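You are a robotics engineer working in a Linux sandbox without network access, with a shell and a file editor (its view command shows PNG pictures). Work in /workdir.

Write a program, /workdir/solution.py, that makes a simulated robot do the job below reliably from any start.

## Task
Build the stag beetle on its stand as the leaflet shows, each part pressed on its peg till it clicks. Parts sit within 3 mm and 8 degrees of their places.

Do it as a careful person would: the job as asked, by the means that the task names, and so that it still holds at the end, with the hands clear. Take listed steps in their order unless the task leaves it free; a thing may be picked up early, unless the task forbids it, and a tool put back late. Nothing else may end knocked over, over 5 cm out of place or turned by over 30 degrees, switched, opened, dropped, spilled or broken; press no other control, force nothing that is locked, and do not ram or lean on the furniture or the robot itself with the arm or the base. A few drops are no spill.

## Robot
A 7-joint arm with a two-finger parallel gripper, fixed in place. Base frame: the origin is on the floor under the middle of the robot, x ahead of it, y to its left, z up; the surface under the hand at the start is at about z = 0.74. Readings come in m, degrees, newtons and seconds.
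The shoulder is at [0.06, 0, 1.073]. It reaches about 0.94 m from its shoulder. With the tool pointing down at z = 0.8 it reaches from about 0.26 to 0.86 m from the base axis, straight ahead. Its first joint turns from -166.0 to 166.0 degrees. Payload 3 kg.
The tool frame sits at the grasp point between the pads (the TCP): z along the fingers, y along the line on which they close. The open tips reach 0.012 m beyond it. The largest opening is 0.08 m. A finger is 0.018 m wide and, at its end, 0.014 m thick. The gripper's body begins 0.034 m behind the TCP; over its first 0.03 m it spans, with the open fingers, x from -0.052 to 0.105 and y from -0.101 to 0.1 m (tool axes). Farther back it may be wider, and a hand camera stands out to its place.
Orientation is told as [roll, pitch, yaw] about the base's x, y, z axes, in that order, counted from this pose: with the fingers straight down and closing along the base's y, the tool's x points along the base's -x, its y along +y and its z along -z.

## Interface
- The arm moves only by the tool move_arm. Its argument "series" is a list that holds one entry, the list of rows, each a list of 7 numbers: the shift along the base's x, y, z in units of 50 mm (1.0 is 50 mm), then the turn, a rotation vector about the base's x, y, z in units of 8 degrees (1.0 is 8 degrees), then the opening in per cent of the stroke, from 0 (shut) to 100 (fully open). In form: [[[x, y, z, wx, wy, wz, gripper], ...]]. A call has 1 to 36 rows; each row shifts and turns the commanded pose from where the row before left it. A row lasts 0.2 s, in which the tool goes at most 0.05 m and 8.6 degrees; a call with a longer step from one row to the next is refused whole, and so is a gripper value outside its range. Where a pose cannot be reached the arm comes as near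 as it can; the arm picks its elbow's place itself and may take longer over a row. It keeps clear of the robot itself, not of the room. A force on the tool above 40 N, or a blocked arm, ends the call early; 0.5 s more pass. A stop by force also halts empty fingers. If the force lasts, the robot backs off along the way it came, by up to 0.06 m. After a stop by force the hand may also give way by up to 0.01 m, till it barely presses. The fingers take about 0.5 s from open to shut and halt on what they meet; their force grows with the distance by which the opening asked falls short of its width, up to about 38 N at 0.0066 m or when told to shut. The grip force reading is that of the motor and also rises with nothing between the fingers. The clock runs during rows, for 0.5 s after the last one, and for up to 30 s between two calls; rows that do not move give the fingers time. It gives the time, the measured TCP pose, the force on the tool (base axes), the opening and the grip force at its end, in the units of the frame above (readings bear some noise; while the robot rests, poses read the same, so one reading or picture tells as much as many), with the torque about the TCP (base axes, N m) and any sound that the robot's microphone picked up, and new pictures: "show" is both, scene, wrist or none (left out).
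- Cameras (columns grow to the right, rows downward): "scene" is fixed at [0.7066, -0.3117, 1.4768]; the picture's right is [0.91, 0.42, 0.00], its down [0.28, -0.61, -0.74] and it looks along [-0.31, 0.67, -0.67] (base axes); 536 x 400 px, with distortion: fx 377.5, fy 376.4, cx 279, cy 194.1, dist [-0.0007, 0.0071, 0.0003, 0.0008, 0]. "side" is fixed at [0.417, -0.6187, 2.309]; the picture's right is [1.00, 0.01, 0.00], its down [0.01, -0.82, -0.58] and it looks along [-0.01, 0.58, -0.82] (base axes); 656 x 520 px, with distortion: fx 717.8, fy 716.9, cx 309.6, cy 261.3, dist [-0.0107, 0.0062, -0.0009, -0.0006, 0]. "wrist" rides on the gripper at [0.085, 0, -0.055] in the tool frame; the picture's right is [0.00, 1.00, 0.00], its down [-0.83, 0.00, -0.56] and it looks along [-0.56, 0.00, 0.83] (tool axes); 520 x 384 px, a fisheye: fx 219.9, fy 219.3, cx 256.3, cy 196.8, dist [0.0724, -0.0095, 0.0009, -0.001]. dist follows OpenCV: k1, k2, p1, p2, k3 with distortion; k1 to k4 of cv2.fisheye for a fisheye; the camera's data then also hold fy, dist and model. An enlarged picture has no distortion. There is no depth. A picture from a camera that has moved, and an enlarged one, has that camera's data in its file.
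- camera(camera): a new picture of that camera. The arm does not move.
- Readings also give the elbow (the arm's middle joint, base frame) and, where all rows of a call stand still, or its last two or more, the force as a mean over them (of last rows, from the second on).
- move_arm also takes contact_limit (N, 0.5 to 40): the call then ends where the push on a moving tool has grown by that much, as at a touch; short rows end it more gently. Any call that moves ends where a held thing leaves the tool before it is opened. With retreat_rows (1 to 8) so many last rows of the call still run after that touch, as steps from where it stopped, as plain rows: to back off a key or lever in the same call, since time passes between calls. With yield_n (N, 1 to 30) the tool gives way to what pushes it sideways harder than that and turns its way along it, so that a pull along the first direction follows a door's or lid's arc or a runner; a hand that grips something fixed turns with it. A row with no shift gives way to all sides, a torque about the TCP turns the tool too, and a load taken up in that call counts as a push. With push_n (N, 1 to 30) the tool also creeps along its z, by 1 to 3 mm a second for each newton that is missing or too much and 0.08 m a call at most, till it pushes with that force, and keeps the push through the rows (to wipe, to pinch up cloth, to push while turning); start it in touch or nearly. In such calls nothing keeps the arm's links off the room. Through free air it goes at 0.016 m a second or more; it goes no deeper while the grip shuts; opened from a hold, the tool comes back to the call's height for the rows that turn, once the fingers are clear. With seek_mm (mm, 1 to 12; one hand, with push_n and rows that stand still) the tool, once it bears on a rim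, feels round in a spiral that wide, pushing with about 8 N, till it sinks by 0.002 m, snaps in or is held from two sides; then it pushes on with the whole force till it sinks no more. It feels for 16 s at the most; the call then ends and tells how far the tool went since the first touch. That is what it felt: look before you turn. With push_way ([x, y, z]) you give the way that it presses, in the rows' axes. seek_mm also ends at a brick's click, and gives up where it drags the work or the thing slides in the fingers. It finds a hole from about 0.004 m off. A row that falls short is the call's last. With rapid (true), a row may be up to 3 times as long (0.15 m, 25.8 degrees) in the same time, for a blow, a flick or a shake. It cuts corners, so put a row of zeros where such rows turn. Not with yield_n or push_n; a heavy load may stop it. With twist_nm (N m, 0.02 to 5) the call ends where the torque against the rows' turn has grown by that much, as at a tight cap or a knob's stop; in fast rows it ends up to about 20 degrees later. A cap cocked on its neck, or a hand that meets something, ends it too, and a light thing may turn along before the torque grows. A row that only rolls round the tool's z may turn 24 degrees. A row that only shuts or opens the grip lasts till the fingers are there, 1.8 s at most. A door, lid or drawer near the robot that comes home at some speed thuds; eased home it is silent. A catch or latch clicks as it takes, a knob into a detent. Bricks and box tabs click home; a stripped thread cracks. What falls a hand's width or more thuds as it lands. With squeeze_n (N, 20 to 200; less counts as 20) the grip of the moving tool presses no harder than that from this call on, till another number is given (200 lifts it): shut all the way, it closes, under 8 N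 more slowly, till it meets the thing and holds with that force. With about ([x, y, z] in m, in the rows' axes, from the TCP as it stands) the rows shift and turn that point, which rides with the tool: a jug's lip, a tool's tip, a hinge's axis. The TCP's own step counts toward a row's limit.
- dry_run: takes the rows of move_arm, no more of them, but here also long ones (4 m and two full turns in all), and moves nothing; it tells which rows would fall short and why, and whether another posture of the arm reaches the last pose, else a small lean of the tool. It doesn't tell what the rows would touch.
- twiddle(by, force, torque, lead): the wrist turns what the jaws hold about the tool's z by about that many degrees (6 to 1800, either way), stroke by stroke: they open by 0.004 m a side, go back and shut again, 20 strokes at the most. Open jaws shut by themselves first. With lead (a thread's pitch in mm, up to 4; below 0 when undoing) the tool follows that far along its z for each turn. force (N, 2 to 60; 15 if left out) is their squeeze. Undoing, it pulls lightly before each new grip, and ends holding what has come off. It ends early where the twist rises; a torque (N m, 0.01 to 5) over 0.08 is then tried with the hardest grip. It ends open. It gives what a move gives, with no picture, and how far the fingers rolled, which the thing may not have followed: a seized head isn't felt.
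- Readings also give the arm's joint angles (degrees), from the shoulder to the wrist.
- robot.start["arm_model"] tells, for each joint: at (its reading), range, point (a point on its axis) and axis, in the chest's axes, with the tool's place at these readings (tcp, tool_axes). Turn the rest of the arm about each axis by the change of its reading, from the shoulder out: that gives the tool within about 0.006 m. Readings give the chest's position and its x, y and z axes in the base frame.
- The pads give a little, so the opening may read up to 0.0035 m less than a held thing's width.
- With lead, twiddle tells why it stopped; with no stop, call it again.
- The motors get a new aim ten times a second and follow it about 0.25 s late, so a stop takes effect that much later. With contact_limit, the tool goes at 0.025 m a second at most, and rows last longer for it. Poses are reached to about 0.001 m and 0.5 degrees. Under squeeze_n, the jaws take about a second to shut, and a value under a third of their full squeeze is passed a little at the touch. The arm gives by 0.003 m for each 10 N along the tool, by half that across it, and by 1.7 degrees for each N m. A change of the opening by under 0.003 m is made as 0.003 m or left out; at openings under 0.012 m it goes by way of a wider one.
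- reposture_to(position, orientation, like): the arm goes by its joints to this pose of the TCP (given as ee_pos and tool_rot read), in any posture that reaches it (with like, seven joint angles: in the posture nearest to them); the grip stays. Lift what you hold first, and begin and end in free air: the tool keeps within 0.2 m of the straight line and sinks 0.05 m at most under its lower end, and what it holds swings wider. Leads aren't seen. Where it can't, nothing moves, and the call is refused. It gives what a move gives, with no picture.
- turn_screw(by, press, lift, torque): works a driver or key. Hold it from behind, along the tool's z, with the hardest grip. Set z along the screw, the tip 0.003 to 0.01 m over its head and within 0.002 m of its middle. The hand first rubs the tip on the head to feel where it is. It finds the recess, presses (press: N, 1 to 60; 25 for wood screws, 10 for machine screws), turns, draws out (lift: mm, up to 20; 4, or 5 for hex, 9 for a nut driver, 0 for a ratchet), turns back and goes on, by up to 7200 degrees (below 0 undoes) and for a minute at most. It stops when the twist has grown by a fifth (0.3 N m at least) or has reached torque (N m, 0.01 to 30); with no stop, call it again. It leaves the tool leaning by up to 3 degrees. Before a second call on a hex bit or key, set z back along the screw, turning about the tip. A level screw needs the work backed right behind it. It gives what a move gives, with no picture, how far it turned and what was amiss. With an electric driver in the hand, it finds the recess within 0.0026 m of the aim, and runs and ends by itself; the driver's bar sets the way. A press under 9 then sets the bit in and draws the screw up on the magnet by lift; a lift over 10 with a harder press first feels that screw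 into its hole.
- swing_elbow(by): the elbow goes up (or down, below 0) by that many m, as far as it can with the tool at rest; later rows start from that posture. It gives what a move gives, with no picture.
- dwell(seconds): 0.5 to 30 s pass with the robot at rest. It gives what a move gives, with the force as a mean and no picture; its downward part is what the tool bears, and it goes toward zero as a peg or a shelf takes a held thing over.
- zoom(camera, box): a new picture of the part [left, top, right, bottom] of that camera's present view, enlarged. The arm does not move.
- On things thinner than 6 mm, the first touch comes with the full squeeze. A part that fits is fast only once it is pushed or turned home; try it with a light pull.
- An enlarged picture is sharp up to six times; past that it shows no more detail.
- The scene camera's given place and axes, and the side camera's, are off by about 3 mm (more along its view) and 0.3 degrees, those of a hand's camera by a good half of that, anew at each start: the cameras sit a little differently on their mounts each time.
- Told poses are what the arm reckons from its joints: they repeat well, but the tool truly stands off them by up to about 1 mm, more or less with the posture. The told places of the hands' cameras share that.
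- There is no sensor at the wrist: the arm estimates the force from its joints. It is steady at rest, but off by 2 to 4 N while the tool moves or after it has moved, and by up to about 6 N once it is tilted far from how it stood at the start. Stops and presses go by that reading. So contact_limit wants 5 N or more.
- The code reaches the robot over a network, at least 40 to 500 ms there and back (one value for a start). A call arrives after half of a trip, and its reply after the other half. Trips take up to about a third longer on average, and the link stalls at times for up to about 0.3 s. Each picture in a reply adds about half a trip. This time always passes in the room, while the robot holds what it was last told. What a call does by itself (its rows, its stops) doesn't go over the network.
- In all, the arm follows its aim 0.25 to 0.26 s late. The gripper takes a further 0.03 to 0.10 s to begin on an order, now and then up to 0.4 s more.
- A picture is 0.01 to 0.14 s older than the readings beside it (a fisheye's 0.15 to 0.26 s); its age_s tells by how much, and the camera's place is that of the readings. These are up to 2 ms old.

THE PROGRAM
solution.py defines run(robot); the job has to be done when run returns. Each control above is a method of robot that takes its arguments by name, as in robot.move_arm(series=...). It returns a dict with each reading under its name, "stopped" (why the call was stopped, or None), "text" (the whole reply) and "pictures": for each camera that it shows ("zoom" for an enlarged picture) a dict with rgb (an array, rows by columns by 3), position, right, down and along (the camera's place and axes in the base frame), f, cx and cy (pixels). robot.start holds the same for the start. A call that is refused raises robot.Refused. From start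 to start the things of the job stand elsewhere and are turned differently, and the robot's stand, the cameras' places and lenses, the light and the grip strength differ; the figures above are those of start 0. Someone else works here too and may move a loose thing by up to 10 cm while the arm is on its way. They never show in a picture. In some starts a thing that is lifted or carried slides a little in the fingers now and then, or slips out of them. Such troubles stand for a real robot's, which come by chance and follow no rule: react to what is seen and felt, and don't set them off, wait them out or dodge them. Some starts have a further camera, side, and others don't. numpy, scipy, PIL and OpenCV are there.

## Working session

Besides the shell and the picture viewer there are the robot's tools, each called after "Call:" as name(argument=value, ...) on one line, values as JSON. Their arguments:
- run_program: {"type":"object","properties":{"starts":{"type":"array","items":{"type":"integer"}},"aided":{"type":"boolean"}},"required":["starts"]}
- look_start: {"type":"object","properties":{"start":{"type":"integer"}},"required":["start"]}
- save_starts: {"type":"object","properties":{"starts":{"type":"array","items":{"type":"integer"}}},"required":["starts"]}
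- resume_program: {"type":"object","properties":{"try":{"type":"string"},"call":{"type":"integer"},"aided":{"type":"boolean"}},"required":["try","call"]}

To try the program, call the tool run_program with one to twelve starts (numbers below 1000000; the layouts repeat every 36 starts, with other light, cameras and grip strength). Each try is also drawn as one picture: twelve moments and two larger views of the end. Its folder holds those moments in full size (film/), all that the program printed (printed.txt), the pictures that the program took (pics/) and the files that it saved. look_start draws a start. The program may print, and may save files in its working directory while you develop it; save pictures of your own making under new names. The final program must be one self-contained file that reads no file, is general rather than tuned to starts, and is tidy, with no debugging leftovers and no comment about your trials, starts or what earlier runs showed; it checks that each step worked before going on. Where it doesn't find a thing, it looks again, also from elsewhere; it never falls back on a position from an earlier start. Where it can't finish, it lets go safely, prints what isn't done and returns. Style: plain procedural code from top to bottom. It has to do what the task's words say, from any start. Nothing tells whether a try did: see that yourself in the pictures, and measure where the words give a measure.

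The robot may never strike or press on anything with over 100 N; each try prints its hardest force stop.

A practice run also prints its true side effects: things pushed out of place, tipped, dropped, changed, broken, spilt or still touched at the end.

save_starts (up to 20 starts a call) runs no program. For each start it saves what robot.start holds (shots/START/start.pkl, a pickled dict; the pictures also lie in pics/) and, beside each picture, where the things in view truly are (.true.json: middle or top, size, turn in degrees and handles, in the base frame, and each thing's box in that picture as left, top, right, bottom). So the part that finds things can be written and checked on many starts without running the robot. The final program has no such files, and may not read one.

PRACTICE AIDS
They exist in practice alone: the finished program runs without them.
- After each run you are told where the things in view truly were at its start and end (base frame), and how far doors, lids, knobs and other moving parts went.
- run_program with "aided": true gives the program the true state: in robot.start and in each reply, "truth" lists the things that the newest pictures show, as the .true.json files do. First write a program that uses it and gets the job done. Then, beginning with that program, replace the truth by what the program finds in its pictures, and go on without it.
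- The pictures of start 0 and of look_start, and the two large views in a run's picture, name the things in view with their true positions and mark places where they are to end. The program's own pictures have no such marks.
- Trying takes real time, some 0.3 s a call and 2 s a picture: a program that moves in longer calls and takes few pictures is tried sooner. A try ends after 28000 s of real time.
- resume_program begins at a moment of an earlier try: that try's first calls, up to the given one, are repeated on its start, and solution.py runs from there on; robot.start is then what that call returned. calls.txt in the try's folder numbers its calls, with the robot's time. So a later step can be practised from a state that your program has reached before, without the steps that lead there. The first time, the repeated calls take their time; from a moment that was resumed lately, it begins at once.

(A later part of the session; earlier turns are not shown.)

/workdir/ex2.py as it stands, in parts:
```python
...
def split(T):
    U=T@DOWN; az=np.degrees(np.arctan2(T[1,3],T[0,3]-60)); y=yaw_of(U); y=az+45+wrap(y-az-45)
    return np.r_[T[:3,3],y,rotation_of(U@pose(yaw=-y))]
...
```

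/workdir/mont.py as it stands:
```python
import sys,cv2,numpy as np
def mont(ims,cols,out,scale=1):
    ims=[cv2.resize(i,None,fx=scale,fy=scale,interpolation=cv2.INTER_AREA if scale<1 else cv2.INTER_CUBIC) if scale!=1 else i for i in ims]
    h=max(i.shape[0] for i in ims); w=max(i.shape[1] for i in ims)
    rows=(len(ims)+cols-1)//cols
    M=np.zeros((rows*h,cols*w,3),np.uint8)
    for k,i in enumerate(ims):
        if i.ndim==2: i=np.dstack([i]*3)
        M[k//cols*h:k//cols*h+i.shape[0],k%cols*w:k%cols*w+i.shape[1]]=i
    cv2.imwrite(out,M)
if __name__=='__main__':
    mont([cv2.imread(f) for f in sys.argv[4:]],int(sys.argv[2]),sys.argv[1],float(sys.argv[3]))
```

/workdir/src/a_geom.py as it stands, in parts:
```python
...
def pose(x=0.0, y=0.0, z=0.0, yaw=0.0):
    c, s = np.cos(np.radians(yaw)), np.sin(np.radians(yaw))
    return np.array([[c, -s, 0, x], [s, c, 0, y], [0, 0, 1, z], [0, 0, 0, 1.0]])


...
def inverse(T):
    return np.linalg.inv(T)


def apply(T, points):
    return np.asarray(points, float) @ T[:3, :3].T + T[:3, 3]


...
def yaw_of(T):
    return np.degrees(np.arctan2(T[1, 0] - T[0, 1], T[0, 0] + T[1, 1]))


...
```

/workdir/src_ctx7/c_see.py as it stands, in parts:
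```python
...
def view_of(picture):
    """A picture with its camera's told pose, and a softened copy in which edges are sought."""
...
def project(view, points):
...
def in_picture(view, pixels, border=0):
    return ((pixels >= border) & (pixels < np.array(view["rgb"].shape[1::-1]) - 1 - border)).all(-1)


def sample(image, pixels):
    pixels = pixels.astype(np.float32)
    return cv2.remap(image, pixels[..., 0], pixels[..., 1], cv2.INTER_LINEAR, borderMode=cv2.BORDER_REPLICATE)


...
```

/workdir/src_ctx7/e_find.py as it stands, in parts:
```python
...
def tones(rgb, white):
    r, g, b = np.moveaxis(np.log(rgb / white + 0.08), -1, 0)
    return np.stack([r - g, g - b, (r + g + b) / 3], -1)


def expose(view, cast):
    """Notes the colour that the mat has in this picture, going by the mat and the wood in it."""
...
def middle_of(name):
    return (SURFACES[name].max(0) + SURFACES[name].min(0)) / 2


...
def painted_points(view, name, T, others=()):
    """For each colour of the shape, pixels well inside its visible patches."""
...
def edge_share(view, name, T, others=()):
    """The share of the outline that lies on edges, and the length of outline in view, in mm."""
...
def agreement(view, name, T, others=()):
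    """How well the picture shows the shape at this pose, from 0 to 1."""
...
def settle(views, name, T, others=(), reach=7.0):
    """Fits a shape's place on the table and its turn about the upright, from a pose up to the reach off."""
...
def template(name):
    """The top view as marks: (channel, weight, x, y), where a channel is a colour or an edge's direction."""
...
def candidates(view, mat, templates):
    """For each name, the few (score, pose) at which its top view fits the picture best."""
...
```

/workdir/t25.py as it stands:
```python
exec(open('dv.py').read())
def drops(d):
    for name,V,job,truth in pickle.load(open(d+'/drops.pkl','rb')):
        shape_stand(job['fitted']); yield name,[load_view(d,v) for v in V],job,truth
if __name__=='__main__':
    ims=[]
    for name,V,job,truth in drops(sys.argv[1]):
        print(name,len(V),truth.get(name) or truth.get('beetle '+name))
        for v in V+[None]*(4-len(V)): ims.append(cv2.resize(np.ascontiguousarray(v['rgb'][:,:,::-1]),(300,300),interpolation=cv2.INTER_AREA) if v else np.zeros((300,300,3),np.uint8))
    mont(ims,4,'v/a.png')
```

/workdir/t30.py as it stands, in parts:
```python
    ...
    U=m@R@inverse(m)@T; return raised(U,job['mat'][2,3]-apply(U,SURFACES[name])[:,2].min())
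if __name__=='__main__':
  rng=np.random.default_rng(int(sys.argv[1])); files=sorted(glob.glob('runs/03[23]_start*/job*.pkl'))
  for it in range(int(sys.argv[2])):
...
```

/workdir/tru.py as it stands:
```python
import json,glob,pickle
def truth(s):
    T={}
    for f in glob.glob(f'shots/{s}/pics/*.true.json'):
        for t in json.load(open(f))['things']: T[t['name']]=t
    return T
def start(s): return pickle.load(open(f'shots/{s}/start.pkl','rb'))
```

```bash
cd /workdir && cat src/b_shapes.py; cat dv.py; cat build.sh; cat tr.py | head -50
```

```text
# ---------------------------------------------------------------- shapes
# A shape is a list of coloured convex solids. A part's origin is the mouth of its socket, and
# its axes are the stand's when it sits in its place: x to the right, y towards the head.

def prism(outline, levels):
    """Stacks copies of an outline at the (height, scale) levels."""
    outline = np.asarray(outline, float)
    middle = (outline.max(0) + outline.min(0)) / 2
    return np.vstack([np.c_[middle + (outline - middle) * k, np.full(len(outline), z)] for z, k in levels])


def block(x, y, sx, sy, z0, z1):
    return prism([(x + a * sx / 2, y + b * sy / 2) for a in (-1, 1) for b in (-1, 1)], [(z0, 1), (z1, 1)])


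def bevelled(x, y, sx, sy, z0, z1, b=0.5):
    return np.vstack([block(x, y, sx, sy - 2 * b, z0 + b, z1 - b), block(x, y, sx - 2 * b, sy, z0 + b, z1 - b),
                      block(x, y, sx - 2 * b, sy - 2 * b, z0, z1)])


def peg(x, y, sx, sy, z0, z1):
    return np.vstack([block(x, y, sx, sy, z0, z1 - 2), block(x, y, sx - 2.4, sy - 2.4, z0, z1)])


def rounded(x, y, sx, sy, r):
    a = np.radians(np.arange(0, 91, 22.5))
    corner = np.c_[sx / 2 - r + r * np.cos(a), sy / 2 - r + r * np.sin(a)]
    return np.vstack([corner, corner[::-1] * (-1, 1), -corner, corner[::-1] * (1, -1)]) + (x, y)


def knob(x, y, r, z0, z1):
    return prism(rounded(x, y, 2 * r, 2 * r, r), [(z0, 1), (z1 - 1, 1), (z1, 0.6)])


def both_sides(half):
    return half + [(-x, y) for x, y in half[::-1] if x]


def smooth(outline):
    n = len(outline)
    return CubicSpline(np.arange(n + 1), outline + outline[:1], bc_type="periodic")(np.arange(3 * n) / 3)


def limb(colour, stations):
    """Upright sides and a round back, through the (x, y, half width, height) stations."""
    stations = np.array(stations, float)
    way = np.gradient(stations[:, :2], axis=0)
    way /= np.linalg.norm(way, axis=1, keepdims=True)
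    a = np.radians(np.arange(0, 181, 30))
    across, up = np.r_[1, np.cos(a), -1], np.r_[0, 0.55 + 0.45 * np.sin(a), 0]
    rings = [np.c_[x - dy * w * across, y + dx * w * across, h * up] for (x, y, w, h), (dx, dy) in zip(stations, way)]
    return [(colour, np.vstack(pair)) for pair in zip(rings, rings[1:])]


def stripe(colour, half, r):
    """A thin square band along a path and its mirror image."""
    path = [(-x, y, z) for x, y, z in half[:0:-1]] + half
    rings = [[(x, y + a, z + b) for a in (-r, r) for b in (-r, r)] for x, y, z in path]
    return [(colour, np.vstack(pair)) for pair in zip(rings, rings[1:])]


def hub(colour):
    return [(colour, bevelled(0, 0, 14, 14, 0, 11)), ("hole", block(0, 0, 6.4, 6.4, 10.9, 11.02))]


def leg(colour, thigh, knee, shin, foot):
    return hub(colour) + limb("black", thigh) + [("black", knob(*knee))] + limb("black", shin) + limb("black", foot)


LIMB_PEGS = {"hind leg": ("blue", 20, -4), "middle leg": ("yellow", 20, 20), "front leg": ("red", 20, 51),
             "jaw": ("rust", 11.5, 94), "feeler": ("green", 28, 82)}
BODY_PEGS = {"abdomen": -42, "thorax": 8, "neck shield": 51, "head": 76}
DECK = 36

RIGHT_PARTS = {
    "hind leg": leg("blue",
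                    [(6.7, -3.9, 3.6, 10.3), (13.9, -8.1, 5.3, 11.7), (21.6, -12.7, 6.0, 12.2), (29.2, -17.2, 5.4, 11.1),
                     (36.1, -21.3, 3.9, 9.5)], (37.7, -22.2, 4.0, 0, 9.1),
                    [(38.5, -26.3, 2.5, 8.2), (47.2, -70.2, 3.9, 7.8)], [(47.6, -70.7, 1.9, 4.9), (67.5, -101.4, 1.9, 3.6)]),
    "middle leg": leg("yellow",
                      [(6.9, -0.5, 3.8, 9.9), (14.9, -0.8, 5.3, 11.8), (23.7, -1.4, 6.1, 12.0), (32.4, -1.9, 5.3, 11.2),
                       (40.4, -2.3, 3.9, 9.2)], (41.8, -2.4, 4.0, 0, 9.1),
                      [(44.1, -5.3, 2.5, 8.2), (67.4, -36.4, 3.9, 8.0)], [(67.8, -36.6, 1.9, 5.1), (96.5, -53.3, 1.8, 3.7)]),
    "front leg": leg("red",
                     [(6.7, 1.8, 3.5, 10.4), (13.1, 3.5, 5.0, 12.0), (20.4, 5.5, 5.9, 12.7), (27.9, 7.6, 5.2, 11.8),
                      (34.0, 9.2, 3.8, 10.1)], (36.0, 9.8, 4.0, 0, 9.4),
                     [(37.7, 13.4, 2.4, 8.6), (54.0, 47.7, 3.8, 8.2)], [(54.3, 48.1, 1.9, 5.1), (72.5, 71.4, 1.9, 3.7)]),
    "jaw": hub("rust")
    + limb("rust", [(0.8, 6.2, 4.6, 11.1), (9.2, 18.4, 6.0, 12.4), (16.3, 30.8, 5.5, 11.7), (17.8, 41.8, 4.9, 11.3),
                    (16.2, 52.1, 4.1, 10.1), (9.1, 64.8, 3.6, 7.6), (-1.8, 72.5, 0.7, 4.2)])
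    + limb("rust", [(12.8, 39.8, 4.0, 11.1), (-0.1, 43.0, 0.3, 2.8)]) + limb("rust", [(12.1, 55.9, 1.8, 5.8), (-0.5, 58.3, 0.6, 3.6)]),
    "feeler": leg("green", [(6.7, 2.6, 2.3, 9.2), (25.9, 10.3, 2.3, 8.2)], (27.0, 10.7, 2.8, 0, 8.4),
                  [(27.5, 13.3, 1.8, 6.2), (29.0, 25.8, 1.7, 5.8)], [(25.6, 25.9, 4.7, 6.8), (27.5, 37.1, 5.0, 4.7)]),
    "wing": hub("amber")
    + limb("rust", [(6.9, 1.0, 3.3, 11.0), (45.0, 4.5, 3.1, 8.3), (74.0, 1.2, 1.7, 6.2), (96.7, -3.7, 1.0, 3.0)])
    + [("amber", prism(smooth([(7.7, -3.2), (29.8, 0.3), (59.8, 1.9), (90.4, 0), (108.8, -7.9), (117.4, -21.2),
                               (103.9, -35.1), (75.0, -41.0), (47.7, -37.0), (22.4, -20.9)]), [(0, 1), (1.8, 1)]))],
    "wing case": hub("rust") + limb("rust", [(7.2, 0.1, 4.7, 10.6), (16.0, 1.5, 5.8, 10.4)])
    + [("rust", prism(smooth([(11.5, 0.8), (22.2, 14.4), (44.6, 24.6), (71.9, 28.0), (93.9, 21.2), (104.8, 10.7),
                              (94.7, -0.2), (72.4, -9.0), (44.1, -11.9), (20.9, -8.6)]),
                      [(0, 1), (8.0, 1), (11.2, 0.94), (14.0, 0.57), (16.0, 0.20)]))],
}

MIDDLE_PARTS = {
    "thorax": [("black", block(0, 0, 23.8, 40, 0, 12.6)),
               ("black", prism(rounded(0, 0.9, 55.4, 47.5, 11.4), [(12.6, 1), (17, 1), (18, 0.97)])),
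               ("black", block(0, 14, 38.6, 14.8, 18, 29.3))]
    + [("amber", peg(x, -11.1, 6, 6, 18, 27.2)) for x in (-12, 12)]
    + [("rust", peg(x, 14, 6, 6, 29.5, 38.7)) for x in (-12, 12)],
    "abdomen": [("brown", block(0, -0.7, 30.5, 35.7, 0, 8.8)),
                ("brown", prism(smooth(both_sides([(0, 24.5), (16.8, 21.6), (22.9, 12.5), (23.6, -2.1), (19.6, -19.0),
                                                   (10.1, -31.3), (0, -35.1)])),
                                [(8.0, 1), (15.5, 1), (17.9, 0.91), (20.5, 0.60), (22.0, 0.20)]))],
    "head": [("black", block(0, 0.5, 29.3, 17.8, 0, 11.9)), ("black", block(0, 15.9, 3.3, 16.7, 0, 11.5)),
             ("black", prism(smooth(both_sides([(0, 26.8), (22.3, 24.5), (33.9, 17.5), (38.6, 7.6), (36.5, -3.5),
                                                (24.6, -7.2), (0, -7.9)])),
                             [(11.0, 1), (17.6, 1), (20.1, 0.94), (22.6, 0.73), (24.0, 0.30)]))]
    + [("amber", knob(x, 12.2, 4.4, 20.5, 22.8)) for x in (-29.3, 29.3)],
    "neck shield": [("black", block(0, 0, 23.4, 24, 0, 11.2)),
                    ("black", prism(smooth(both_sides([(0, 14.6), (18.4, 13.7), (28.0, 9.5), (30.4, -0.7),
                                                       (28.3, -9.7), (20.2, -14.7), (0, -16.0)])),
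                                    [(11.0, 1), (17.6, 1), (22.0, 0.91), (24.0, 0.79), (27.0, 0.30)]))]
    + stripe("yellow", [(0, -11.3, 25.7), (18.0, -11.3, 24.6), (27.0, -11.3, 20.3)], 1.0),
    "name plate": [("black", block(0, 0, 63.6, 17.7, 0, 14.6)), ("label", block(0, 0, 59.9, 14.0, 15, 15.2))],
}

STAND = ([("wood", prism(rounded(0, 0, 110, 225, 20), [(0, 1), (18, 1)])),
          ("brown", prism(both_sides([(14, -64), (27.5, -13), (28.5, 57), (28.5, 72)]), [(31, 1), (DECK, 1)])),
          ("brown", prism(both_sides([(28.5, 57), (35, 72), (35, 89), (19, 101)]), [(31, 1), (DECK, 1)])),
          ("white", peg(0, -95, 16, 6, 18, 24.5))]
         + [(colour, peg(s * x, y, 6, 6, DECK, DECK + 9)) for colour, x, y in LIMB_PEGS.values() for s in (-1, 1)]
         + [("white", peg(0, y, 8, 10, DECK, DECK + 8)) for y in BODY_PEGS.values()])

FINGER = [("black", block(0, 5, 18.6, 10, -8.5, 12.2)), ("grey", block(0, 12, 18.6, 4.6, -8.5, 12.2)),
          ("grey", np.vstack([block(0, 11, 19, 8, -8, -6), block(0, 14, 22, 26, -40, -24)]))]


def solid(colour, corners):
    hull = ConvexHull(corners)
    corners = corners[hull.vertices]
    middle = (corners.max(0) + corners.min(0)) / 2
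    return {"colour": colour, "corners": corners, "planes": np.unique(hull.equations.round(5), axis=0),
            "square": len(corners) <= 24 and (abs(hull.equations[:, :2]) > 0.9999).any(0).all(),
            "faces": hull.points[hull.simplices], "middle": middle,
            "radius": np.linalg.norm(corners - middle, axis=1).max()}


def surface_points(shape, spacing):
    """The corners and points strewn over the faces, about a spacing apart."""
    faces = np.vstack([s["faces"] for s in shape])
    area = np.linalg.norm(np.cross(faces[:, 1] - faces[:, 0], faces[:, 2] - faces[:, 0]), axis=1) / 2
    chance = np.random.default_rng(0)
    faces = faces[chance.choice(len(faces), int(area.sum() / spacing ** 2), p=area / area.sum())]
    strewn = np.einsum("ij,ijk->ik", chance.dirichlet((1, 1, 1), len(faces)), faces)
    return np.vstack([strewn] + [s["corners"] for s in shape])


SHAPES = {name: [solid(*s) for s in solids]
          for name, solids in {**MIDDLE_PARTS, "bare stand": STAND, "finger": FINGER}.items()}
SEATS = {"name plate": pose(0, -95, 18), **{name: pose(0, y, DECK) for name, y in BODY_PEGS.items()}}
RIGHT_SEATS = {"wing": (12, -3.1, 54), "wing case": (12, 22, 65.5),
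               **{kind: (x, y, DECK) for kind, (_, x, y) in LIMB_PEGS.items()}}
for kind, solids in RIGHT_PARTS.items():
    for side, sign in (("left", -1), ("right", 1)):
        SHAPES[f"{side} {kind}"] = [solid(colour, corners * (sign, 1, 1)) for colour, corners in solids]
        SEATS[f"{side} {kind}"] = pose(*np.multiply(RIGHT_SEATS[kind], (sign, 1, 1)))
SURFACES = {name: surface_points(shape, 1.6) for name, shape in SHAPES.items()}

ORDER = ["left hind leg", "right hind leg", "left middle leg", "right middle leg", "left front leg",
         "right front leg", "left jaw", "right jaw", "left feeler", "right feeler", "thorax", "abdomen", "head",
         "neck shield", "name plate", "left wing", "right wing", "left wing case", "right wing case"]


def shape_stand(fitted):
    """Makes the shape called "stand" that of the bare stand with these parts on it."""
    SHAPES["stand"] = SHAPES["bare stand"] + [solid(s["colour"], apply(SEATS[name], s["corners"]))
                                              for name in fitted for s in SHAPES[name]]
    SURFACES["stand"] = np.vstack([SURFACES["bare stand"][SURFACES["bare stand"][:, 2] > 9]]
                                  + [apply(SEATS[name], SURFACES[name]) for name in fitted])
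import glob,pickle,time,sys,os
for f in sorted(glob.glob('/workdir/src/[a-z]*_*.py')): exec(compile(open(f).read(),f,'exec'))
from mont import mont
import tru
ORIGIN={'right front leg':(-33.6,-32),'right middle leg':(-45.3,24),'right hind leg':(-30.4,48.4),'right feeler':(-12.5,-14.7),'right jaw':(-7.3,-32.5),'right wing':(-56,18),'right wing case':(-49.5,-9.5),'abdomen':(0,5.3),'head':(0,-9.2),'neck shield':(0,0.7),'thorax':(0,-0.9)}
for k,v in list(ORIGIN.items()):
    if k.startswith('right'): ORIGIN['left'+k[5:]]=(-v[0],v[1])
def true_poses(T):
    out={}
    for t in (T.values() if isinstance(T,dict) else T):
        n=t['name'].replace('beetle ','')
        if n in SHAPES: out[n]=pose(t['centre'][0]*1e3,t['centre'][1]*1e3,t['foot_top_z'][0]*1e3,t['yaw'])@pose(*ORIGIN.get(n,(0,0)))
    return out
def soften(v):
    v['soft']=np.sqrt(cv2.GaussianBlur(v['rgb'].astype(np.float32),(0,0),0.8)+25); return v
def surveys():
    for f in sorted(glob.glob('runs/01[34]_start*/log.pkl')):
        s=int(f.split('start')[1].split('/')[0]); mat,L=pickle.load(open(f,'rb'))
        yield s,mat,[soften(v) for t,v in L if t=='survey'],[soften(v) for t,v in L if t=='stand']
def draw(v,scene,others=None,im=None,col=(255,255,0)):
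    im=np.ascontiguousarray(v['rgb'][:,:,::-1]).copy() if im is None else im
    for n,T in scene:
        P,N,_=outline(v,n,T,[o for o in (scene if others is None else others) if o[1] is not T]+v.get('fingers',[]))
        for p in project(v,apply(T,P)): cv2.circle(im,(int(p[0]*16),int(p[1]*16)),10,col,-1,cv2.LINE_AA,4)
    return im
def get_cast(mat,V):
    g=apply(mat,plane_grid(np.arange(-410,411,5),np.arange(-140,141,5)))
    w=np.median(np.vstack([(lambda r,s:(r/r.mean(-1,keepdims=True))[s&(r.max(-1)<250)])(*top_view(v,g)) for v in V]),0)
    return w/w.mean()
def crop(v,n,T,size=220,others=[],text=''):
    px=project(v,apply(T,SURFACES[n])); c=(px.max(0)+px.min(0))/2; h=max(np.ptp(px,axis=0))/2*1.25; k=size/2/h
    M=np.array([[k,0,size/2-k*c[0]],[0,k,size/2-k*c[1]]]); im=cv2.warpAffine(np.ascontiguousarray(v['rgb'][:,:,::-1]),M,(size,size),flags=cv2.INTER_CUBIC)
    P,N,_=outline(v,n,T,list(others)+v.get('fingers',[]))
    for p in project(v,apply(T,P))*k+M[:,2]: cv2.circle(im,(int(p[0]*16),int(p[1]*16)),12,(255,255,0),-1,cv2.LINE_AA,4)
    cv2.putText(im,text,(2,12),0,.42,(0,0,255)); return im
def calib(views,S):
    def setup(x): return [({**v,'pose':v['pose']@twist(x[:3],x[3:6])},'stand',S@pose(*x[6:]),v['fingers']) for v in views]
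    x=align(setup,(2,2,2,.2,.2,.2,4,4,1,2),(14,10,7,5,3,2,2)); return x,[edge_share(*it)[0] for it in setup(x)]
def oldsets(name):
    out=[]
    for f in ('cal7.pkl','cal7b.pkl','cal16.pkl'):
        L,T,x=pickle.load(open(f,'rb')); P=true_poses(T)
        if name not in P: continue
        V=[]
        for l in L:
            if l[0].replace('beetle ','')==name:
                v=view_of(l[1]['pictures']['zoom']); v['pose']=v['pose']@twist(x[:3],x[3:6]); v['fingers']=[]
                if in_picture(v,project(v,apply(P[name],middle_of(name))),60): V.append(v)
        if V: out.append((V,raised(P[name],x[9]-740)))
    return out
def jobs(pat='runs/016_start*/log.pkl'):
    for f in sorted(glob.glob(pat)):
        job,(V,E)=pickle.load(open(f,'rb'))
        for v in V+[v for e in E for v in e]: soften(v)
        yield int(f.split('start')[1].split('/')[0]),job,V,E
def plan_view(job,extra=(),text=''):
    C=apply(inverse(job['mat']),np.vstack([job['room'],things_as_points(job),*extra])); C=C[np.argsort(C[:,2])]
    im=np.zeros((480,1400,3),np.uint8); col=cv2.applyColorMap((np.clip(C[:,2]/150+.08,0,1)*255).astype(np.uint8)[:,None],cv2.COLORMAP_TURBO)[:,0]
    u=(C[:,0]+700).astype(int); w=(280-C[:,1]).astype(int); m=(u>=0)&(u<1399)&(w>=0)&(w<479)
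    for du in (0,1):
        for dv in (0,1): im[w[m]+dv,u[m]+du]=col[m]
    cv2.putText(im,text,(2,14),0,.5,(255,255,255)); return im
shape_stand([])
def load_view(d,v):
    calls=[int(l.split()[0][1:]) for l in open(d+'/trace.txt') if l[0]=='#' and l.split()[1]=='zoom']
    files=sorted(glob.glob(d+'/pics/*_zoom.png'),key=lambda f:int(os.path.basename(f).split('_')[0])); files=files[len(files)-len(calls):]
    v=dict(v); v['rgb']=np.ascontiguousarray(cv2.imread(files[calls.index(v['n'])])[:,:,::-1]); return soften(v)
def load_fit(d,F,k):
    V,name,T,others,pivot,spread,search,out,fitted=F[k]; shape_stand(fitted)
    return [load_view(d,v) for v in V],name,T,others,pivot,spread,search,out
#!/bin/bash
# build.sh final | dev [resume.pkl [extra.py]]
cd /workdir
if [ "$1" = final ]; then cat src/[a-z]*_*.py > solution.py; else cat src/[a-z]*_*.py dev_a.py $3 dev_b.py > solution.py; fi
if [ -n "$2" ]; then sed -i "s|^RESUME = None|RESUME = '/workdir/$2'|" solution.py; fi
python3 -m py_compile solution.py
if [ -n "$LIMIT" ]; then sed -i "s|^LIMIT = 99|LIMIT = $LIMIT|" solution.py; fi
# tr.py rundir [-a] | rundir from to [-f] : compact digest of a trace (only eventful parts unless -a)
import sys,re
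d=sys.argv[1]; L=re.sub(r'np.float64\((.*?)\)',r'\1',open(d+'/trace.txt').read()).split('\n')
if len(sys.argv)>3:
    a,b=int(sys.argv[2]),int(sys.argv[3]); n=0
    for l in L:
        if l.startswith('#'): n=int(l.split()[0][1:])
        if a<=n<=b and ' zoom ' not in l and 'levels' not in l and ('-f' in sys.argv or not l.startswith('    fit')): print(re.sub(r'STOP stopped in row (\d+): the force on the tool changed by as much as was aske?',r'CONTACT\1',l).replace('.0,',',').replace('.0]',']').replace('beetle ','')[:200])
    sys.exit()
out=''; last=None
for l in L:
    if l.startswith('=='):
        name=l.split(' real')[0][3:]; lost=' lost'+l.split('lost')[1].split(' call')[0] if 'lost[]' not in l else ''
        out+=('\n'+name+' #'+l.split('call')[-1]+':' if name!=last else ' |' + (l.split('call')[-1] if 'snap' not in out[-9:] and 'rel[' not in out[-26:] else ''))+lost; last=name
    elif l.startswith('survey') or l.startswith('end'): out+='\n'+l
    elif l.startswith('    sight'):
        m=re.match(r'    sight (\w+) rel\[(.*?)\]\[(.*?)\] grip\[(.*?)\]\[(.*?)\]',l); z=float(m[2].split(',')[2]); p=float(m[5].split(',')[1])
        if m[1]=='False': out+=' NOSIGHT'
        if z<9.5: out+=f' rel[{m[2]}]'+(f'p{p:.0f}' if abs(p)>5 else '')
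    elif l.startswith('    '): pass
    elif l.startswith('  take_hold') or l.startswith('  drag'):
        m=re.match(r'  (\w+): (.*?) \((.*?)\) lean(\S+) cost(\S+)',l); out+=f" {m[1][:4]}({'' if m[2]==last else m[2]+' '}h{float(m[3].split(',')[2]):.0f} l{m[4]})"
    elif l.startswith('  look_over'): out+=' look'
    elif l.startswith('  '): out+=' '+l.strip()
    elif l.startswith('#'):
        n=l.split()[0]
        if 'HEARD' in l: out+=' '+l.split('HEARD ')[1].split(' STOP')[0].split(' [')[0]+(re.search(r'F\[.*?,.*?,(.*?)\.',l)[1] if ' F[' in l else '')
        if 'STOP' in l: out+=f' {n}:'+('contact' if 'changed by as much' in l else l.split('STOP ')[1][17:50])+'@'+l.split()[1].split('<')[0]
        if 'OUTOFREACH' in l: out+=f' {n}:OUTOFREACH'
    elif l.strip(): out+='\n'+l
for l in out.split('\n'):
    if l and ('-a' in sys.argv or not re.fullmatch(r'[a-z ]+ #\d+:( drag\([^)]*\) relocate [a-z ]+ True \|\d+)? take\(h\S+ l\S+\) rel\[\S+\]( \|)? snap\d+( \|)?',l)): print(l[:900])
```

```bash
cd /workdir && cat dev_a.py | head -150; cat dev_b.py; ls runs/040_start78 | head -30; ls runs/040_start78/pics | head -30
```

```text
import pickle, time as _time, sys as _sys, traceback as _tb
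_LOG = open("trace.txt", "w"); _FITS = []; _J = {}; _T0 = _time.time()
def dlog(*a):
    print(*a, file=_LOG, flush=True)
def _r(a, n=1):
    return np.round(np.asarray(a, float), n).tolist()
class Spy:
    def __init__(self, robot):
        self._r = robot; self.start = robot.start; self.Refused = robot.Refused; self.n = _J.get("n", 0); self.truth = {}
    def __getattr__(self, name):
        def call(**kw):
            r = getattr(self._r, name)(**kw); self.n += 1
            f = _sys._getframe(1); chain = []
            while f and len(chain) < 4 and f.f_code.co_name != "run":
                if f.f_code.co_name not in ("move", "wrapped", "<listcomp>"): chain.append(f.f_code.co_name)
                f = f.f_back
            s = f"#{self.n} {'' if name == 'move_arm' else name} {'<'.join(chain[:2])}"
            if "series" in kw: s += f" r{len(kw['series'][0])}" + "".join(f" {k[:1]}{v}" for k, v in kw.items() if k != "series")
            if "ee_pos" in r and name != "zoom":
                s += f" t{r['t']:.0f} p{_r(np.array(r['ee_pos']) * 1e3)} F{_r(r.get('mean force', r['wrist_force']), 0)} w{r['grip_width'] * 1e3:.1f}"
                if "travel" in chain: s += f" q{[int(q) for q in r['joint angles']]}"
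            if r.get("heard"): s += f" HEARD {r['heard']}"
            if r["stopped"]: s += f" STOP {str(r['stopped'])[:70]}"
            if "out of reach" in r["text"]: s += " OUTOFREACH"
            for p in r.get("pictures", {}).values(): p["n"] = self.n
            for t in r.get("truth", []):
                now = (*np.round(np.array(t["centre"]) * 1e3).astype(int).tolist(), int(t["yaw"]), t["tilt"]); old = self.truth.get(t["name"], now)
                if np.abs(np.subtract(now, old)).max() > 1: s += f" [{t['name']} {now}]"
                if np.abs(np.subtract(now, old)).max() > 1 or t["name"] not in self.truth: self.truth[t["name"]] = now
            dlog(s.replace(", ", ","))
            return r
        return call
def _light(v):
    return {k: x for k, x in v.items() if k not in ("rgb", "soft")}
def _wrap(fname, after=None, before=None):
    f = globals()[fname]
    def wrapped(*a, **k):
        if before: before(*a, **k)
        out = f(*a, **k)
        if after: after(out, *a, **k)
        return out
    globals()[fname] = wrapped
def _refit(out, views, name, T, others, pivot, spread, search=None, coarse=0):
    if coarse or spread[0] == 4: return
    D = inverse(pivot) @ out @ inverse(T) @ pivot
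    _FITS.append(([_light(v) for v in views], name, T, others, pivot, spread, search, out, list(_J["job"]["fitted"])))
    dlog(f"    fit{len(_FITS) - 1} {name} {_r(D[:3, 3], 2)} {_r(rotation_of(D))} share {edge_share(views[-1], name, out, [*others, *views[-1]['fingers']])[0]:.2f}".replace(", ", ","))
def _work(job, name):
    _J["job"] = job
    dlog(f"== {name} real{_time.time() - _T0:.0f}s lost{sorted(job['lost'])} call{job['robot'].n}")
    pickle.dump({**job, "robot": None, "n": job["robot"].n}, open(f"job{job['robot'].n}.pkl", "wb")) if SAVE else 0
    pickle.dump(_FITS, open("fits.pkl", "wb"))
def _gr(job, name, grip, *a):
    _J["job"] = job; U = grip["pose"] @ DOWN
    dlog(f"  {_sys._getframe(2).f_code.co_name}: {name} {tuple(_r(grip['key'][1:]))} lean{rotation_of(pose(yaw=-yaw_of(U)) @ U)[1]:.0f} cost{grip['cost']:.0f} at{_r(apply(inverse(job['mat']), apply(job['poses'][name], middle_of(name))), 0)}")
def _sight(out, job, name, radius, pitch=0):
    D = inverse(job["poses"]["stand"] @ SEATS[name]) @ job["tool"] @ job["in hand"]; G = job["in hand"] @ job["grip"]["pose"]
    dlog(f"    sight {bool(out)} rel{_r(D[:3, 3])}{_r(rotation_of(D))} grip{_r(G[:3, 3])}{_r(rotation_of(G))}".replace(", ", ","))
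SAVE = True
_wrap("refit", _refit); _wrap("work_on", before=_work); _wrap("close_in", before=_gr); _wrap("sight", _sight); _wrap("measure_hold", lambda out, *a: dlog(f"    hold {out:.2f}"))
_wrap("survey", lambda out, job: dlog("survey", out, [n for n in ORDER if n not in job["poses"]], "table", _r(job["mat"][2, 3], 2), "corr", _r(job["correction"][:3, 3]), _r(rotation_of(job["correction"]), 2)))
_wrap("level_stand", lambda out, job, *a: dlog("    levels", _r(job["levels"][-1], 2), _r(job["mat"][2, 3], 2), "stand", _r(job["stand levels"][-1], 2), _r(job["poses"]["stand"][2, 3], 2)))
_wrap("look_over", lambda out, job, *p: dlog("  look_over lost", sorted(job["lost"])))
_wrap("travel", lambda out, job, *a, **k: out or dlog("  TRAVEL FAILED"))
_wrap("lower_onto_peg", lambda out, *a: out or dlog("  LOWER FAILED"))
_wrap("seen_on_peg", lambda out, *a: out or dlog("  NOT SEEN ON PEG"))
_wrap("take_hold", lambda out, *a: out or dlog("  HOLD FAILED"))
_wrap("relocate", lambda out, job, name, g: dlog("  relocate", name, out))
def _lr(H):
    U = H @ DOWN; y = U[:3, 1]; roll = np.degrees(np.arcsin(y[2]))
    return round(rotation_of(twist(turn=(-roll, 0, 0)) @ pose(yaw=-np.degrees(np.arctan2(-y[0], y[1]))) @ U)[1]), round(roll)
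_DROPS = []
def _seek(out, job, name, views, point):
    dlog(f"  seek {name} {out[0]:.2f} at{_r(apply(out[1], middle_of(name)), 0)} tilt{tilt_of(out[1]):.0f} truth{job['robot'].truth.get(name) or job['robot'].truth.get('beetle ' + name)}".replace(", ", ","))
    _DROPS.append((name, [_light(v) for v in views], {**job, "robot": None, "poses": dict(job["poses"]), "lost": set(job["lost"]), "fitted": list(job["fitted"])}, dict(job["robot"].truth)))
    pickle.dump(_DROPS, open("drops.pkl", "wb"))
_wrap("seek", _seek)
_wrap("set_upright", lambda out, job, name: out or dlog("  NO WAY TO SET UPRIGHT", name))
_wrap("lay_down", before=lambda job, spot: tilt_of(spot) > 1 and dlog(f"  tumble w{job['grip']['width']:.0f} from{_lr(job['source'] @ job['grip']['pose'])} to{_lr(spot @ job['grip']['pose'])} tilt{tilt_of(spot):.0f}".replace(", ", ",")))
LIMIT = 99
def _limit(job, name):
    if len(job["fitted"]) >= _J.setdefault("first", len(job["fitted"])) + LIMIT: raise SystemError("limit")
_wrap("work_on", before=_limit)
RESUME = None
if RESUME:
    _J.update(pickle.load(open(RESUME, "rb")))
    def begin(robot):
        job = {"on peg": None, "misses": 0, "guesses": {}, **_J, "robot": robot}; shape_stand(job["fitted"]); return job
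    def survey(job):
        return True
    _find = find
    def find(job, name):
        return name in job["fitted"] or _find(job, name)
_run = globals().get("_run", run)
def run(robot):
    try:
        _run(Spy(robot))
    except Exception:
        dlog(_tb.format_exc()); print(_tb.format_exc()[-200:])
    pickle.dump(_FITS, open("fits.pkl", "wb")); dlog(f"end real{_time.time() - _T0:.0f}s")
calls.txt
drops.pkl
film
film.png
fits.pkl
job103.pkl
job112.pkl
job124.pkl
job142.pkl
job151.pkl
job168.pkl
job177.pkl
job195.pkl
job204.pkl
job212.pkl
job220.pkl
job232.pkl
job240.pkl
job86.pkl
pics
printed.txt
solution.py
trace.txt
000_scene.json
000_scene.png
000_side.json
000_side.png
000_wrist.json
000_wrist.png
003_zoom.json
003_zoom.png
005_zoom.json
005_zoom.png
007_zoom.json
007_zoom.png
010_zoom.json
010_zoom.png
012_zoom.json
012_zoom.png
015_zoom.json
015_zoom.png
017_zoom.json
017_zoom.png
020_zoom.json
020_zoom.png
022_zoom.json
022_zoom.png
025_zoom.json
025_zoom.png
027_zoom.json
027_zoom.png
030_zoom.json
030_zoom.png
```

```bash
cd /workdir && cat > t33.py <<'EOF'
from dv import *
import json
def zooms(d,lo,hi,job):
    out=[]
    for f in sorted(glob.glob(d+'/pics/*_zoom.png')):
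        n=int(os.path.basename(f).split('_')[0])
        if lo<=n<=hi:
            p=json.load(open(f[:-4]+'.json')); p['rgb']=np.ascontiguousarray(cv2.imread(f)[:,:,::-1]); v=view_of(p); v['pose']=v['pose']@job['correction']; v['fingers']=[]; v['n']=n; expose(v,job['cast']); out.append(v)
    return out
if __name__=='__main__':
  ims=[]
  for d,j,at in (('runs/040_start78','job86.pkl',(-388,191)),('runs/040_start79',None,(-272,222))):
    j=j or sorted(glob.glob(d+'/job*.pkl'),key=lambda f:int(f.split('job')[1][:-4]))[0].split('/')[-1]
    job=pickle.load(open(d+'/'+j,'rb')); mat=job['mat']
    V=zooms(d,0,32,job); name='left jaw'
    for v in V:
        p=project(v,apply(mat,(*at,7)))
        if not in_picture(v,p,-20): continue
        c=candidates(v,mat,{name:template(name)})[name]
        res=[]
        for s,T in c:
            T=settle([v],name,T); m=apply(inverse(mat)@T,middle_of(name)); res.append((round(s,2),m[:2].round().tolist(),round(yaw_of(T)),round(agreement(v,name,T),2),round(edge_share(v,name,T)[0],2)))
        print(d,v['n'],p.round(),v['rgb'].shape,res)
        k=220/120
        M=np.array([[k,0,110-k*p[0]],[0,k,110-k*p[1]]]); im=cv2.warpAffine(np.ascontiguousarray(v['rgb'][:,:,::-1]),M,(220,220),flags=cv2.INTER_CUBIC); cv2.putText(im,f"{d[-2:]} {v['n']}",(2,12),0,.42,(0,0,255)); ims.append(im)
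  while len(ims)%5: ims.append(ims[0]*0)
  cv2.imwrite('v/a.png',np.vstack([np.hstack(ims[i:i+5]) for i in range(0,len(ims),5)]))
EOF
python3 t33.py
```

```text
runs/040_start78 17 [178. 500.] (520, 520, 3) [(0.63, [-265.0, 136.0], -52, np.float64(0.23), np.float64(0.23)), (0.63, [-263.0, 155.0], -46, np.float64(0.16), np.float64(0.16)), (0.61, [-256.0, 148.0], 130, np.float64(0.17), np.float64(0.17)), (0.59, [-266.0, 129.0], 139, np.float64(0.24), np.float64(0.24))]
runs/040_start78 20 [149. 362.] (520, 520, 3) [(0.62, [-266.0, 126.0], -54, np.float64(0.26), np.float64(0.26)), (0.62, [-260.0, 153.0], -44, np.float64(0.23), np.float64(0.23)), (0.6, [-257.0, 140.0], 132, np.float64(0.18), np.float64(0.18)), (0.56, [-265.0, 123.0], 137, np.float64(0.21), np.float64(0.21))]
runs/040_start78 22 [121. 197.] (520, 520, 3) [(0.61, [-256.0, 148.0], 133, np.float64(0.18), np.float64(0.18)), (0.6, [-262.0, 119.0], -71, np.float64(0.14), np.float64(0.17)), (0.55, [-254.0, 143.0], -70, np.float64(0.11), np.float64(0.11)), (0.54, [-387.0, 192.0], -59, np.float64(0.41), np.float64(0.73))]
runs/040_start78 25 [  5. 100.] (520, 520, 3) [(0.36, [-395.0, 164.0], 115, np.float64(0.08), np.float64(0.15)), (0.35, [-396.0, -42.0], -96, np.float64(0.05), np.float64(0.17)), (0.34, [-375.0, 161.0], 11, np.float64(0.05), np.float64(0.12)), (0.32, [-386.0, 192.0], -59, np.float64(0.47), np.float64(0.8))]
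runs/040_start78 27 [-19.  80.] (520, 520, 3) [(0.34, [-400.0, -48.0], -101, np.float64(0.07), np.float64(0.2)), (0.32, [-402.0, -63.0], -44, np.float64(0.05), np.float64(0.15)), (0.31, [-415.0, -59.0], 90, np.float64(0.06), np.float64(0.15)), (0.31, [-416.0, -37.0], 132, np.float64(0.04), np.float64(0.13))]
runs/040_start79 14 [144. 532.] (520, 520, 3) [(0.53, [236.0, 20.0], 83, np.float64(0.22), np.float64(0.3)), (0.51, [234.0, 42.0], 110, np.float64(0.19), np.float64(0.27)), (0.45, [243.0, 41.0], -115, np.float64(0.17), np.float64(0.27)), (0.45, [17.0, 106.0], 175, np.float64(0.19), np.float64(0.34))]
runs/040_start79 17 [111. 396.] (520, 520, 3) [(0.64, [-319.0, 138.0], 159, np.float64(0.26), np.float64(0.26)), (0.61, [-273.0, 220.0], -104, np.float64(0.61), np.float64(0.87)), (0.6, [-291.0, 135.0], 175, np.float64(0.35), np.float64(0.35)), (0.53, [-299.0, 137.0], 142, np.float64(0.14), np.float64(0.14))]
runs/040_start79 19 [ 78. 232.] (520, 520, 3) [(0.66, [-321.0, 140.0], 159, np.float64(0.31), np.float64(0.31)), (0.6, [-273.0, 222.0], -104, np.float64(0.51), np.float64(0.76)), (0.6, [-293.0, 137.0], 174, np.float64(0.22), np.float64(0.22)), (0.6, [-293.0, 140.0], -26, np.float64(0.14), np.float64(0.14))]
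runs/040_start79 22 [387. -10.] (520, 520, 3) [(0.65, [-322.0, 142.0], 159, np.float64(0.31), np.float64(0.31)), (0.62, [-295.0, 132.0], -10, np.float64(0.16), np.float64(0.16)), (0.62, [-288.0, 137.0], 175, np.float64(0.25), np.float64(0.25)), (0.57, [-306.0, 132.0], 149, np.float64(0.13), np.float64(0.13))]
```

View /workdir/v/a.png

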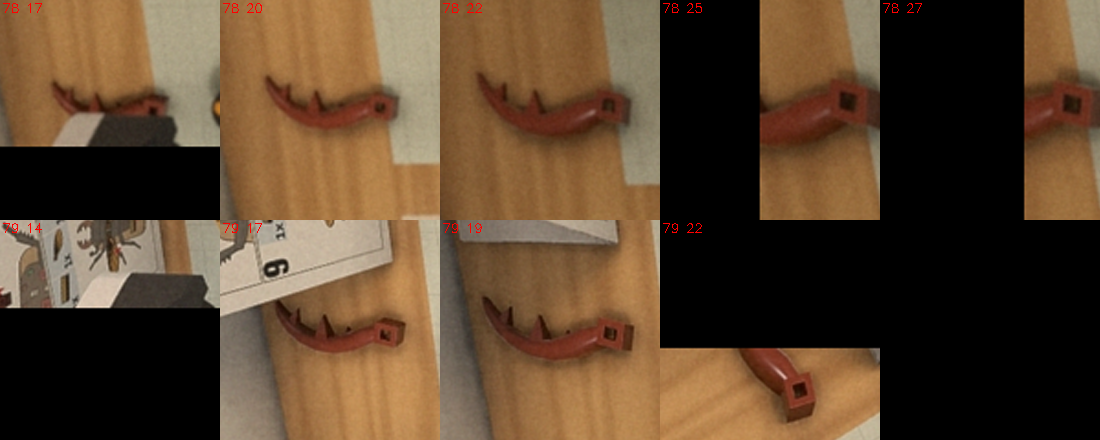

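```bash
cd /workdir && cat > t34.py <<'EOF'
from t33 import *
for d,at,ns,yaw in (('runs/040_start78',(-387,192),(20,22,25),-59),('runs/040_start79',(-273,221),(17,19),-104)):
    j=sorted(glob.glob(d+'/job*.pkl'),key=lambda f:int(f.split('job')[1][:-4]))[0]
    job=pickle.load(open(j,'rb')); mat=job['mat']; print(job['cast'])
    for v in zooms(d,0,32,job):
        if v['n'] in ns:
            p=apply(mat,(*at,0)); T=settle([v],'left jaw',pose(*p,yaw)@pose(*-middle_of('left jaw')[:2]))
            for n,U in [('left jaw',T)]+[(n,U) for n,U in job['poses'].items() if 'jaw' in n or 'case' in n]:
                if in_picture(v,project(v,apply(U,middle_of(n)))):
                    px=painted_points(v,n,U)['rust']; t=tones(sample(v['rgb'],px[None]),v['white'])[0]
                    print(d[-2:],v['n'],n,np.percentile(t,[20,50,80],axis=0).T.round(2).tolist(),v['white'].round())
EOF
python3 t34.py; grep -n "left jaw" runs/040_start78/trace.txt | head -5; grep -n "left jaw" runs/040_start79/trace.txt | head -3
```

```text
[1.1259843 1.037123  0.8361702]
78 20 left jaw [[0.48, 0.57, 0.63], [0.14, 0.22, 0.28], [-0.92, -0.81, -0.72]] [180. 166. 134.]
78 20 left wing case [[0.35, 0.42, 0.45], [0.07, 0.12, 0.15], [-0.96, -0.91, -0.83]] [180. 166. 134.]
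78 20 left jaw [[0.47, 0.57, 0.63], [0.14, 0.22, 0.28], [-0.92, -0.81, -0.71]] [180. 166. 134.]
78 22 left jaw [[0.49, 0.59, 0.64], [0.15, 0.23, 0.31], [-0.95, -0.87, -0.8]] [155. 143. 115.]
78 22 left wing case [[0.25, 0.33, 0.38], [0.05, 0.1, 0.14], [-1.14, -1.05, -0.98]] [155. 143. 115.]
78 22 left jaw [[0.47, 0.59, 0.64], [0.16, 0.23, 0.3], [-0.94, -0.86, -0.8]] [155. 143. 115.]
78 25 left jaw [[0.5, 0.6, 0.65], [0.15, 0.22, 0.34], [-0.98, -0.86, -0.8]] [159. 146. 118.]
78 25 left jaw [[0.5, 0.6, 0.65], [0.15, 0.22, 0.32], [-0.97, -0.86, -0.79]] [159. 146. 118.]
[1.1010638 1.0287356 0.8693182]
79 17 left jaw [[0.44, 0.54, 0.61], [0.15, 0.2, 0.31], [-1.23, -1.0, -0.83]] [203. 190. 161.]
79 17 left wing case [[0.25, 0.38, 0.42], [0.01, 0.07, 0.12], [-0.93, -0.85, -0.71]] [203. 190. 161.]
79 17 left jaw [[0.34, 0.5, 0.6], [0.14, 0.2, 0.28], [-1.11, -0.95, -0.79]] [203. 190. 161.]
79 19 left jaw [[0.47, 0.56, 0.62], [0.15, 0.2, 0.28], [-1.11, -0.94, -0.83]] [190. 177. 150.]
79 19 left wing case [[0.3, 0.42, 0.45], [0.04, 0.1, 0.14], [-0.95, -0.88, -0.77]] [190. 177. 150.]
79 19 left jaw [[0.36, 0.51, 0.62], [0.15, 0.2, 0.26], [-1.07, -0.91, -0.79]] [190. 177. 150.]
31:survey True ['left jaw'] table 740.11 corr [0.1, 1.2, -0.5] [0.0, -0.18, 0.34]
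40:  seek left jaw 0.00 at[512.0,331.0,754.0] tilt50 truth(372,750,746,-59,0)
50:  seek left jaw 0.07 at[550.0,273.0,794.0] tilt86 truth(372,750,746,-59,0)
61:  seek left jaw 0.00 at[712.0,493.0,780.0] tilt68 truth(372,750,746,-59,0)
72:  seek left jaw 0.00 at[599.0,316.0,769.0] tilt19 truth(372,750,746,-59,0)
31:survey True ['left jaw'] table 739.2 corr [0.0, -0.5, 3.6] [-0.3, 0.18, -0.63]
41:  seek left jaw 0.00 at[552.0,136.0,763.0] tilt17 truth(719,408,746,-104,0)
52:  seek left jaw 0.00 at[570.0,101.0,759.0] tilt17 truth(719,408,746,-104,0)
```

```bash
cd /workdir && cat t32.py; cat t28.py; grep -n "seek" runs/040_start77/trace.txt | head -20;  grep -n "seek" runs/040_start78/trace.txt | tail -8
```

```text
# t32.py rundir index... : crops around the true place in the views of a logged seek
exec(open('t25.py').read().split("if __name__")[0])
ims=[]
for a in sys.argv[1:]:
    d,k=a.split(':'); d='runs/'+d; name,V,job,truth=pickle.load(open(d+'/drops.pkl','rb'))[int(k)]; V=[load_view(d,v) for v in V]
    tr=truth.get(name) or truth.get('beetle '+name); print(a,name,tr,len(V),apply(inverse(job['mat']),tr[:3]).round())
    for v in (V+[None]*4)[:4]:
        if v is None: ims.append(np.zeros((260,260,3),np.uint8)); continue
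        px=project(v,disc(np.array(tr[:3],float),75)); c=(px.max(0)+px.min(0))/2; kk=130/(max(np.ptp(px,axis=0))/2)
        ims.append(cv2.warpAffine(np.ascontiguousarray(v['rgb'][:,:,::-1]),np.array([[kk,0,130-kk*c[0]],[0,kk,130-kk*c[1]]]),(260,260),flags=cv2.INTER_CUBIC))
mont(ims,4,'v/a.png')
exec(open('t25.py').read().split("if __name__")[0])
ims=[]
for d in sys.argv[1:]:
  for name,V,job,truth in drops(d):
    tr=truth.get(name) or truth.get('beetle '+name); t=time.time()
    point=V[0]['pose'][:3,3]+V[0]['pose'][:3,2]*255
    s,T=seek(job,name,V,point)
    print(name,tr,f'{time.time()-t:.0f}s {s:.2f}',apply(T,middle_of(name)).round().tolist(),round(tilt_of(T),1),flush=True)
    ims+=[crop(V[0],name,T,200),crop(V[-1],name,T,200)]; job['poses'][name]=T; job['lost'].discard(name); pickle.dump((name,job),open(f'fallen_{d[5:8]}_{len(ims)//2}.pkl','wb'))
mont(ims,6,'v/a.png')
for n in ORDER[::2]+['neck shield','abdomen']:
    R=resting_directions(n); U,c=np.unique(R,axis=0,return_counts=True); print(n,[(round(np.degrees(np.arccos(-u[2]))),round(k/25)) for u,k in zip(U,c) if k>25])
506:  seek left jaw 0.66 at[217.0,535.0,746.0] tilt0 truth(216,534,746,-42,0)
548:  seek left jaw 0.00 at[490.0,465.0,755.0] tilt98 truth(345,505,745,-164,171)
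559:  seek left jaw 0.00 at[459.0,421.0,765.0] tilt5 truth(345,505,745,-164,171)
569:  seek left jaw 0.40 at[347.0,505.0,744.0] tilt170 truth(345,505,745,-164,171)
61:  seek left jaw 0.00 at[712.0,493.0,780.0] tilt68 truth(372,750,746,-59,0)
72:  seek left jaw 0.00 at[599.0,316.0,769.0] tilt19 truth(372,750,746,-59,0)
82:  seek left jaw 0.21 at[755.0,165.0,765.0] tilt143 truth(372,750,746,-59,0)
83:  seek abdomen 0.59 at[758.0,165.0,751.0] tilt0 truth(757,165,751,44,0)
93:  seek left jaw 0.05 at[424.0,592.0,764.0] tilt18 truth(372,750,746,-59,0)
103:  seek left jaw 0.00 at[752.0,169.0,778.0] tilt73 truth(372,750,746,-59,0)
172:  seek right hind leg 0.88 at[596.0,133.0,746.0] tilt0 truth(595,134,746,-14,0)
395:  seek left front leg 0.63 at[456.0,402.0,754.0] tilt123 truth(455,401,755,-104,121)
```

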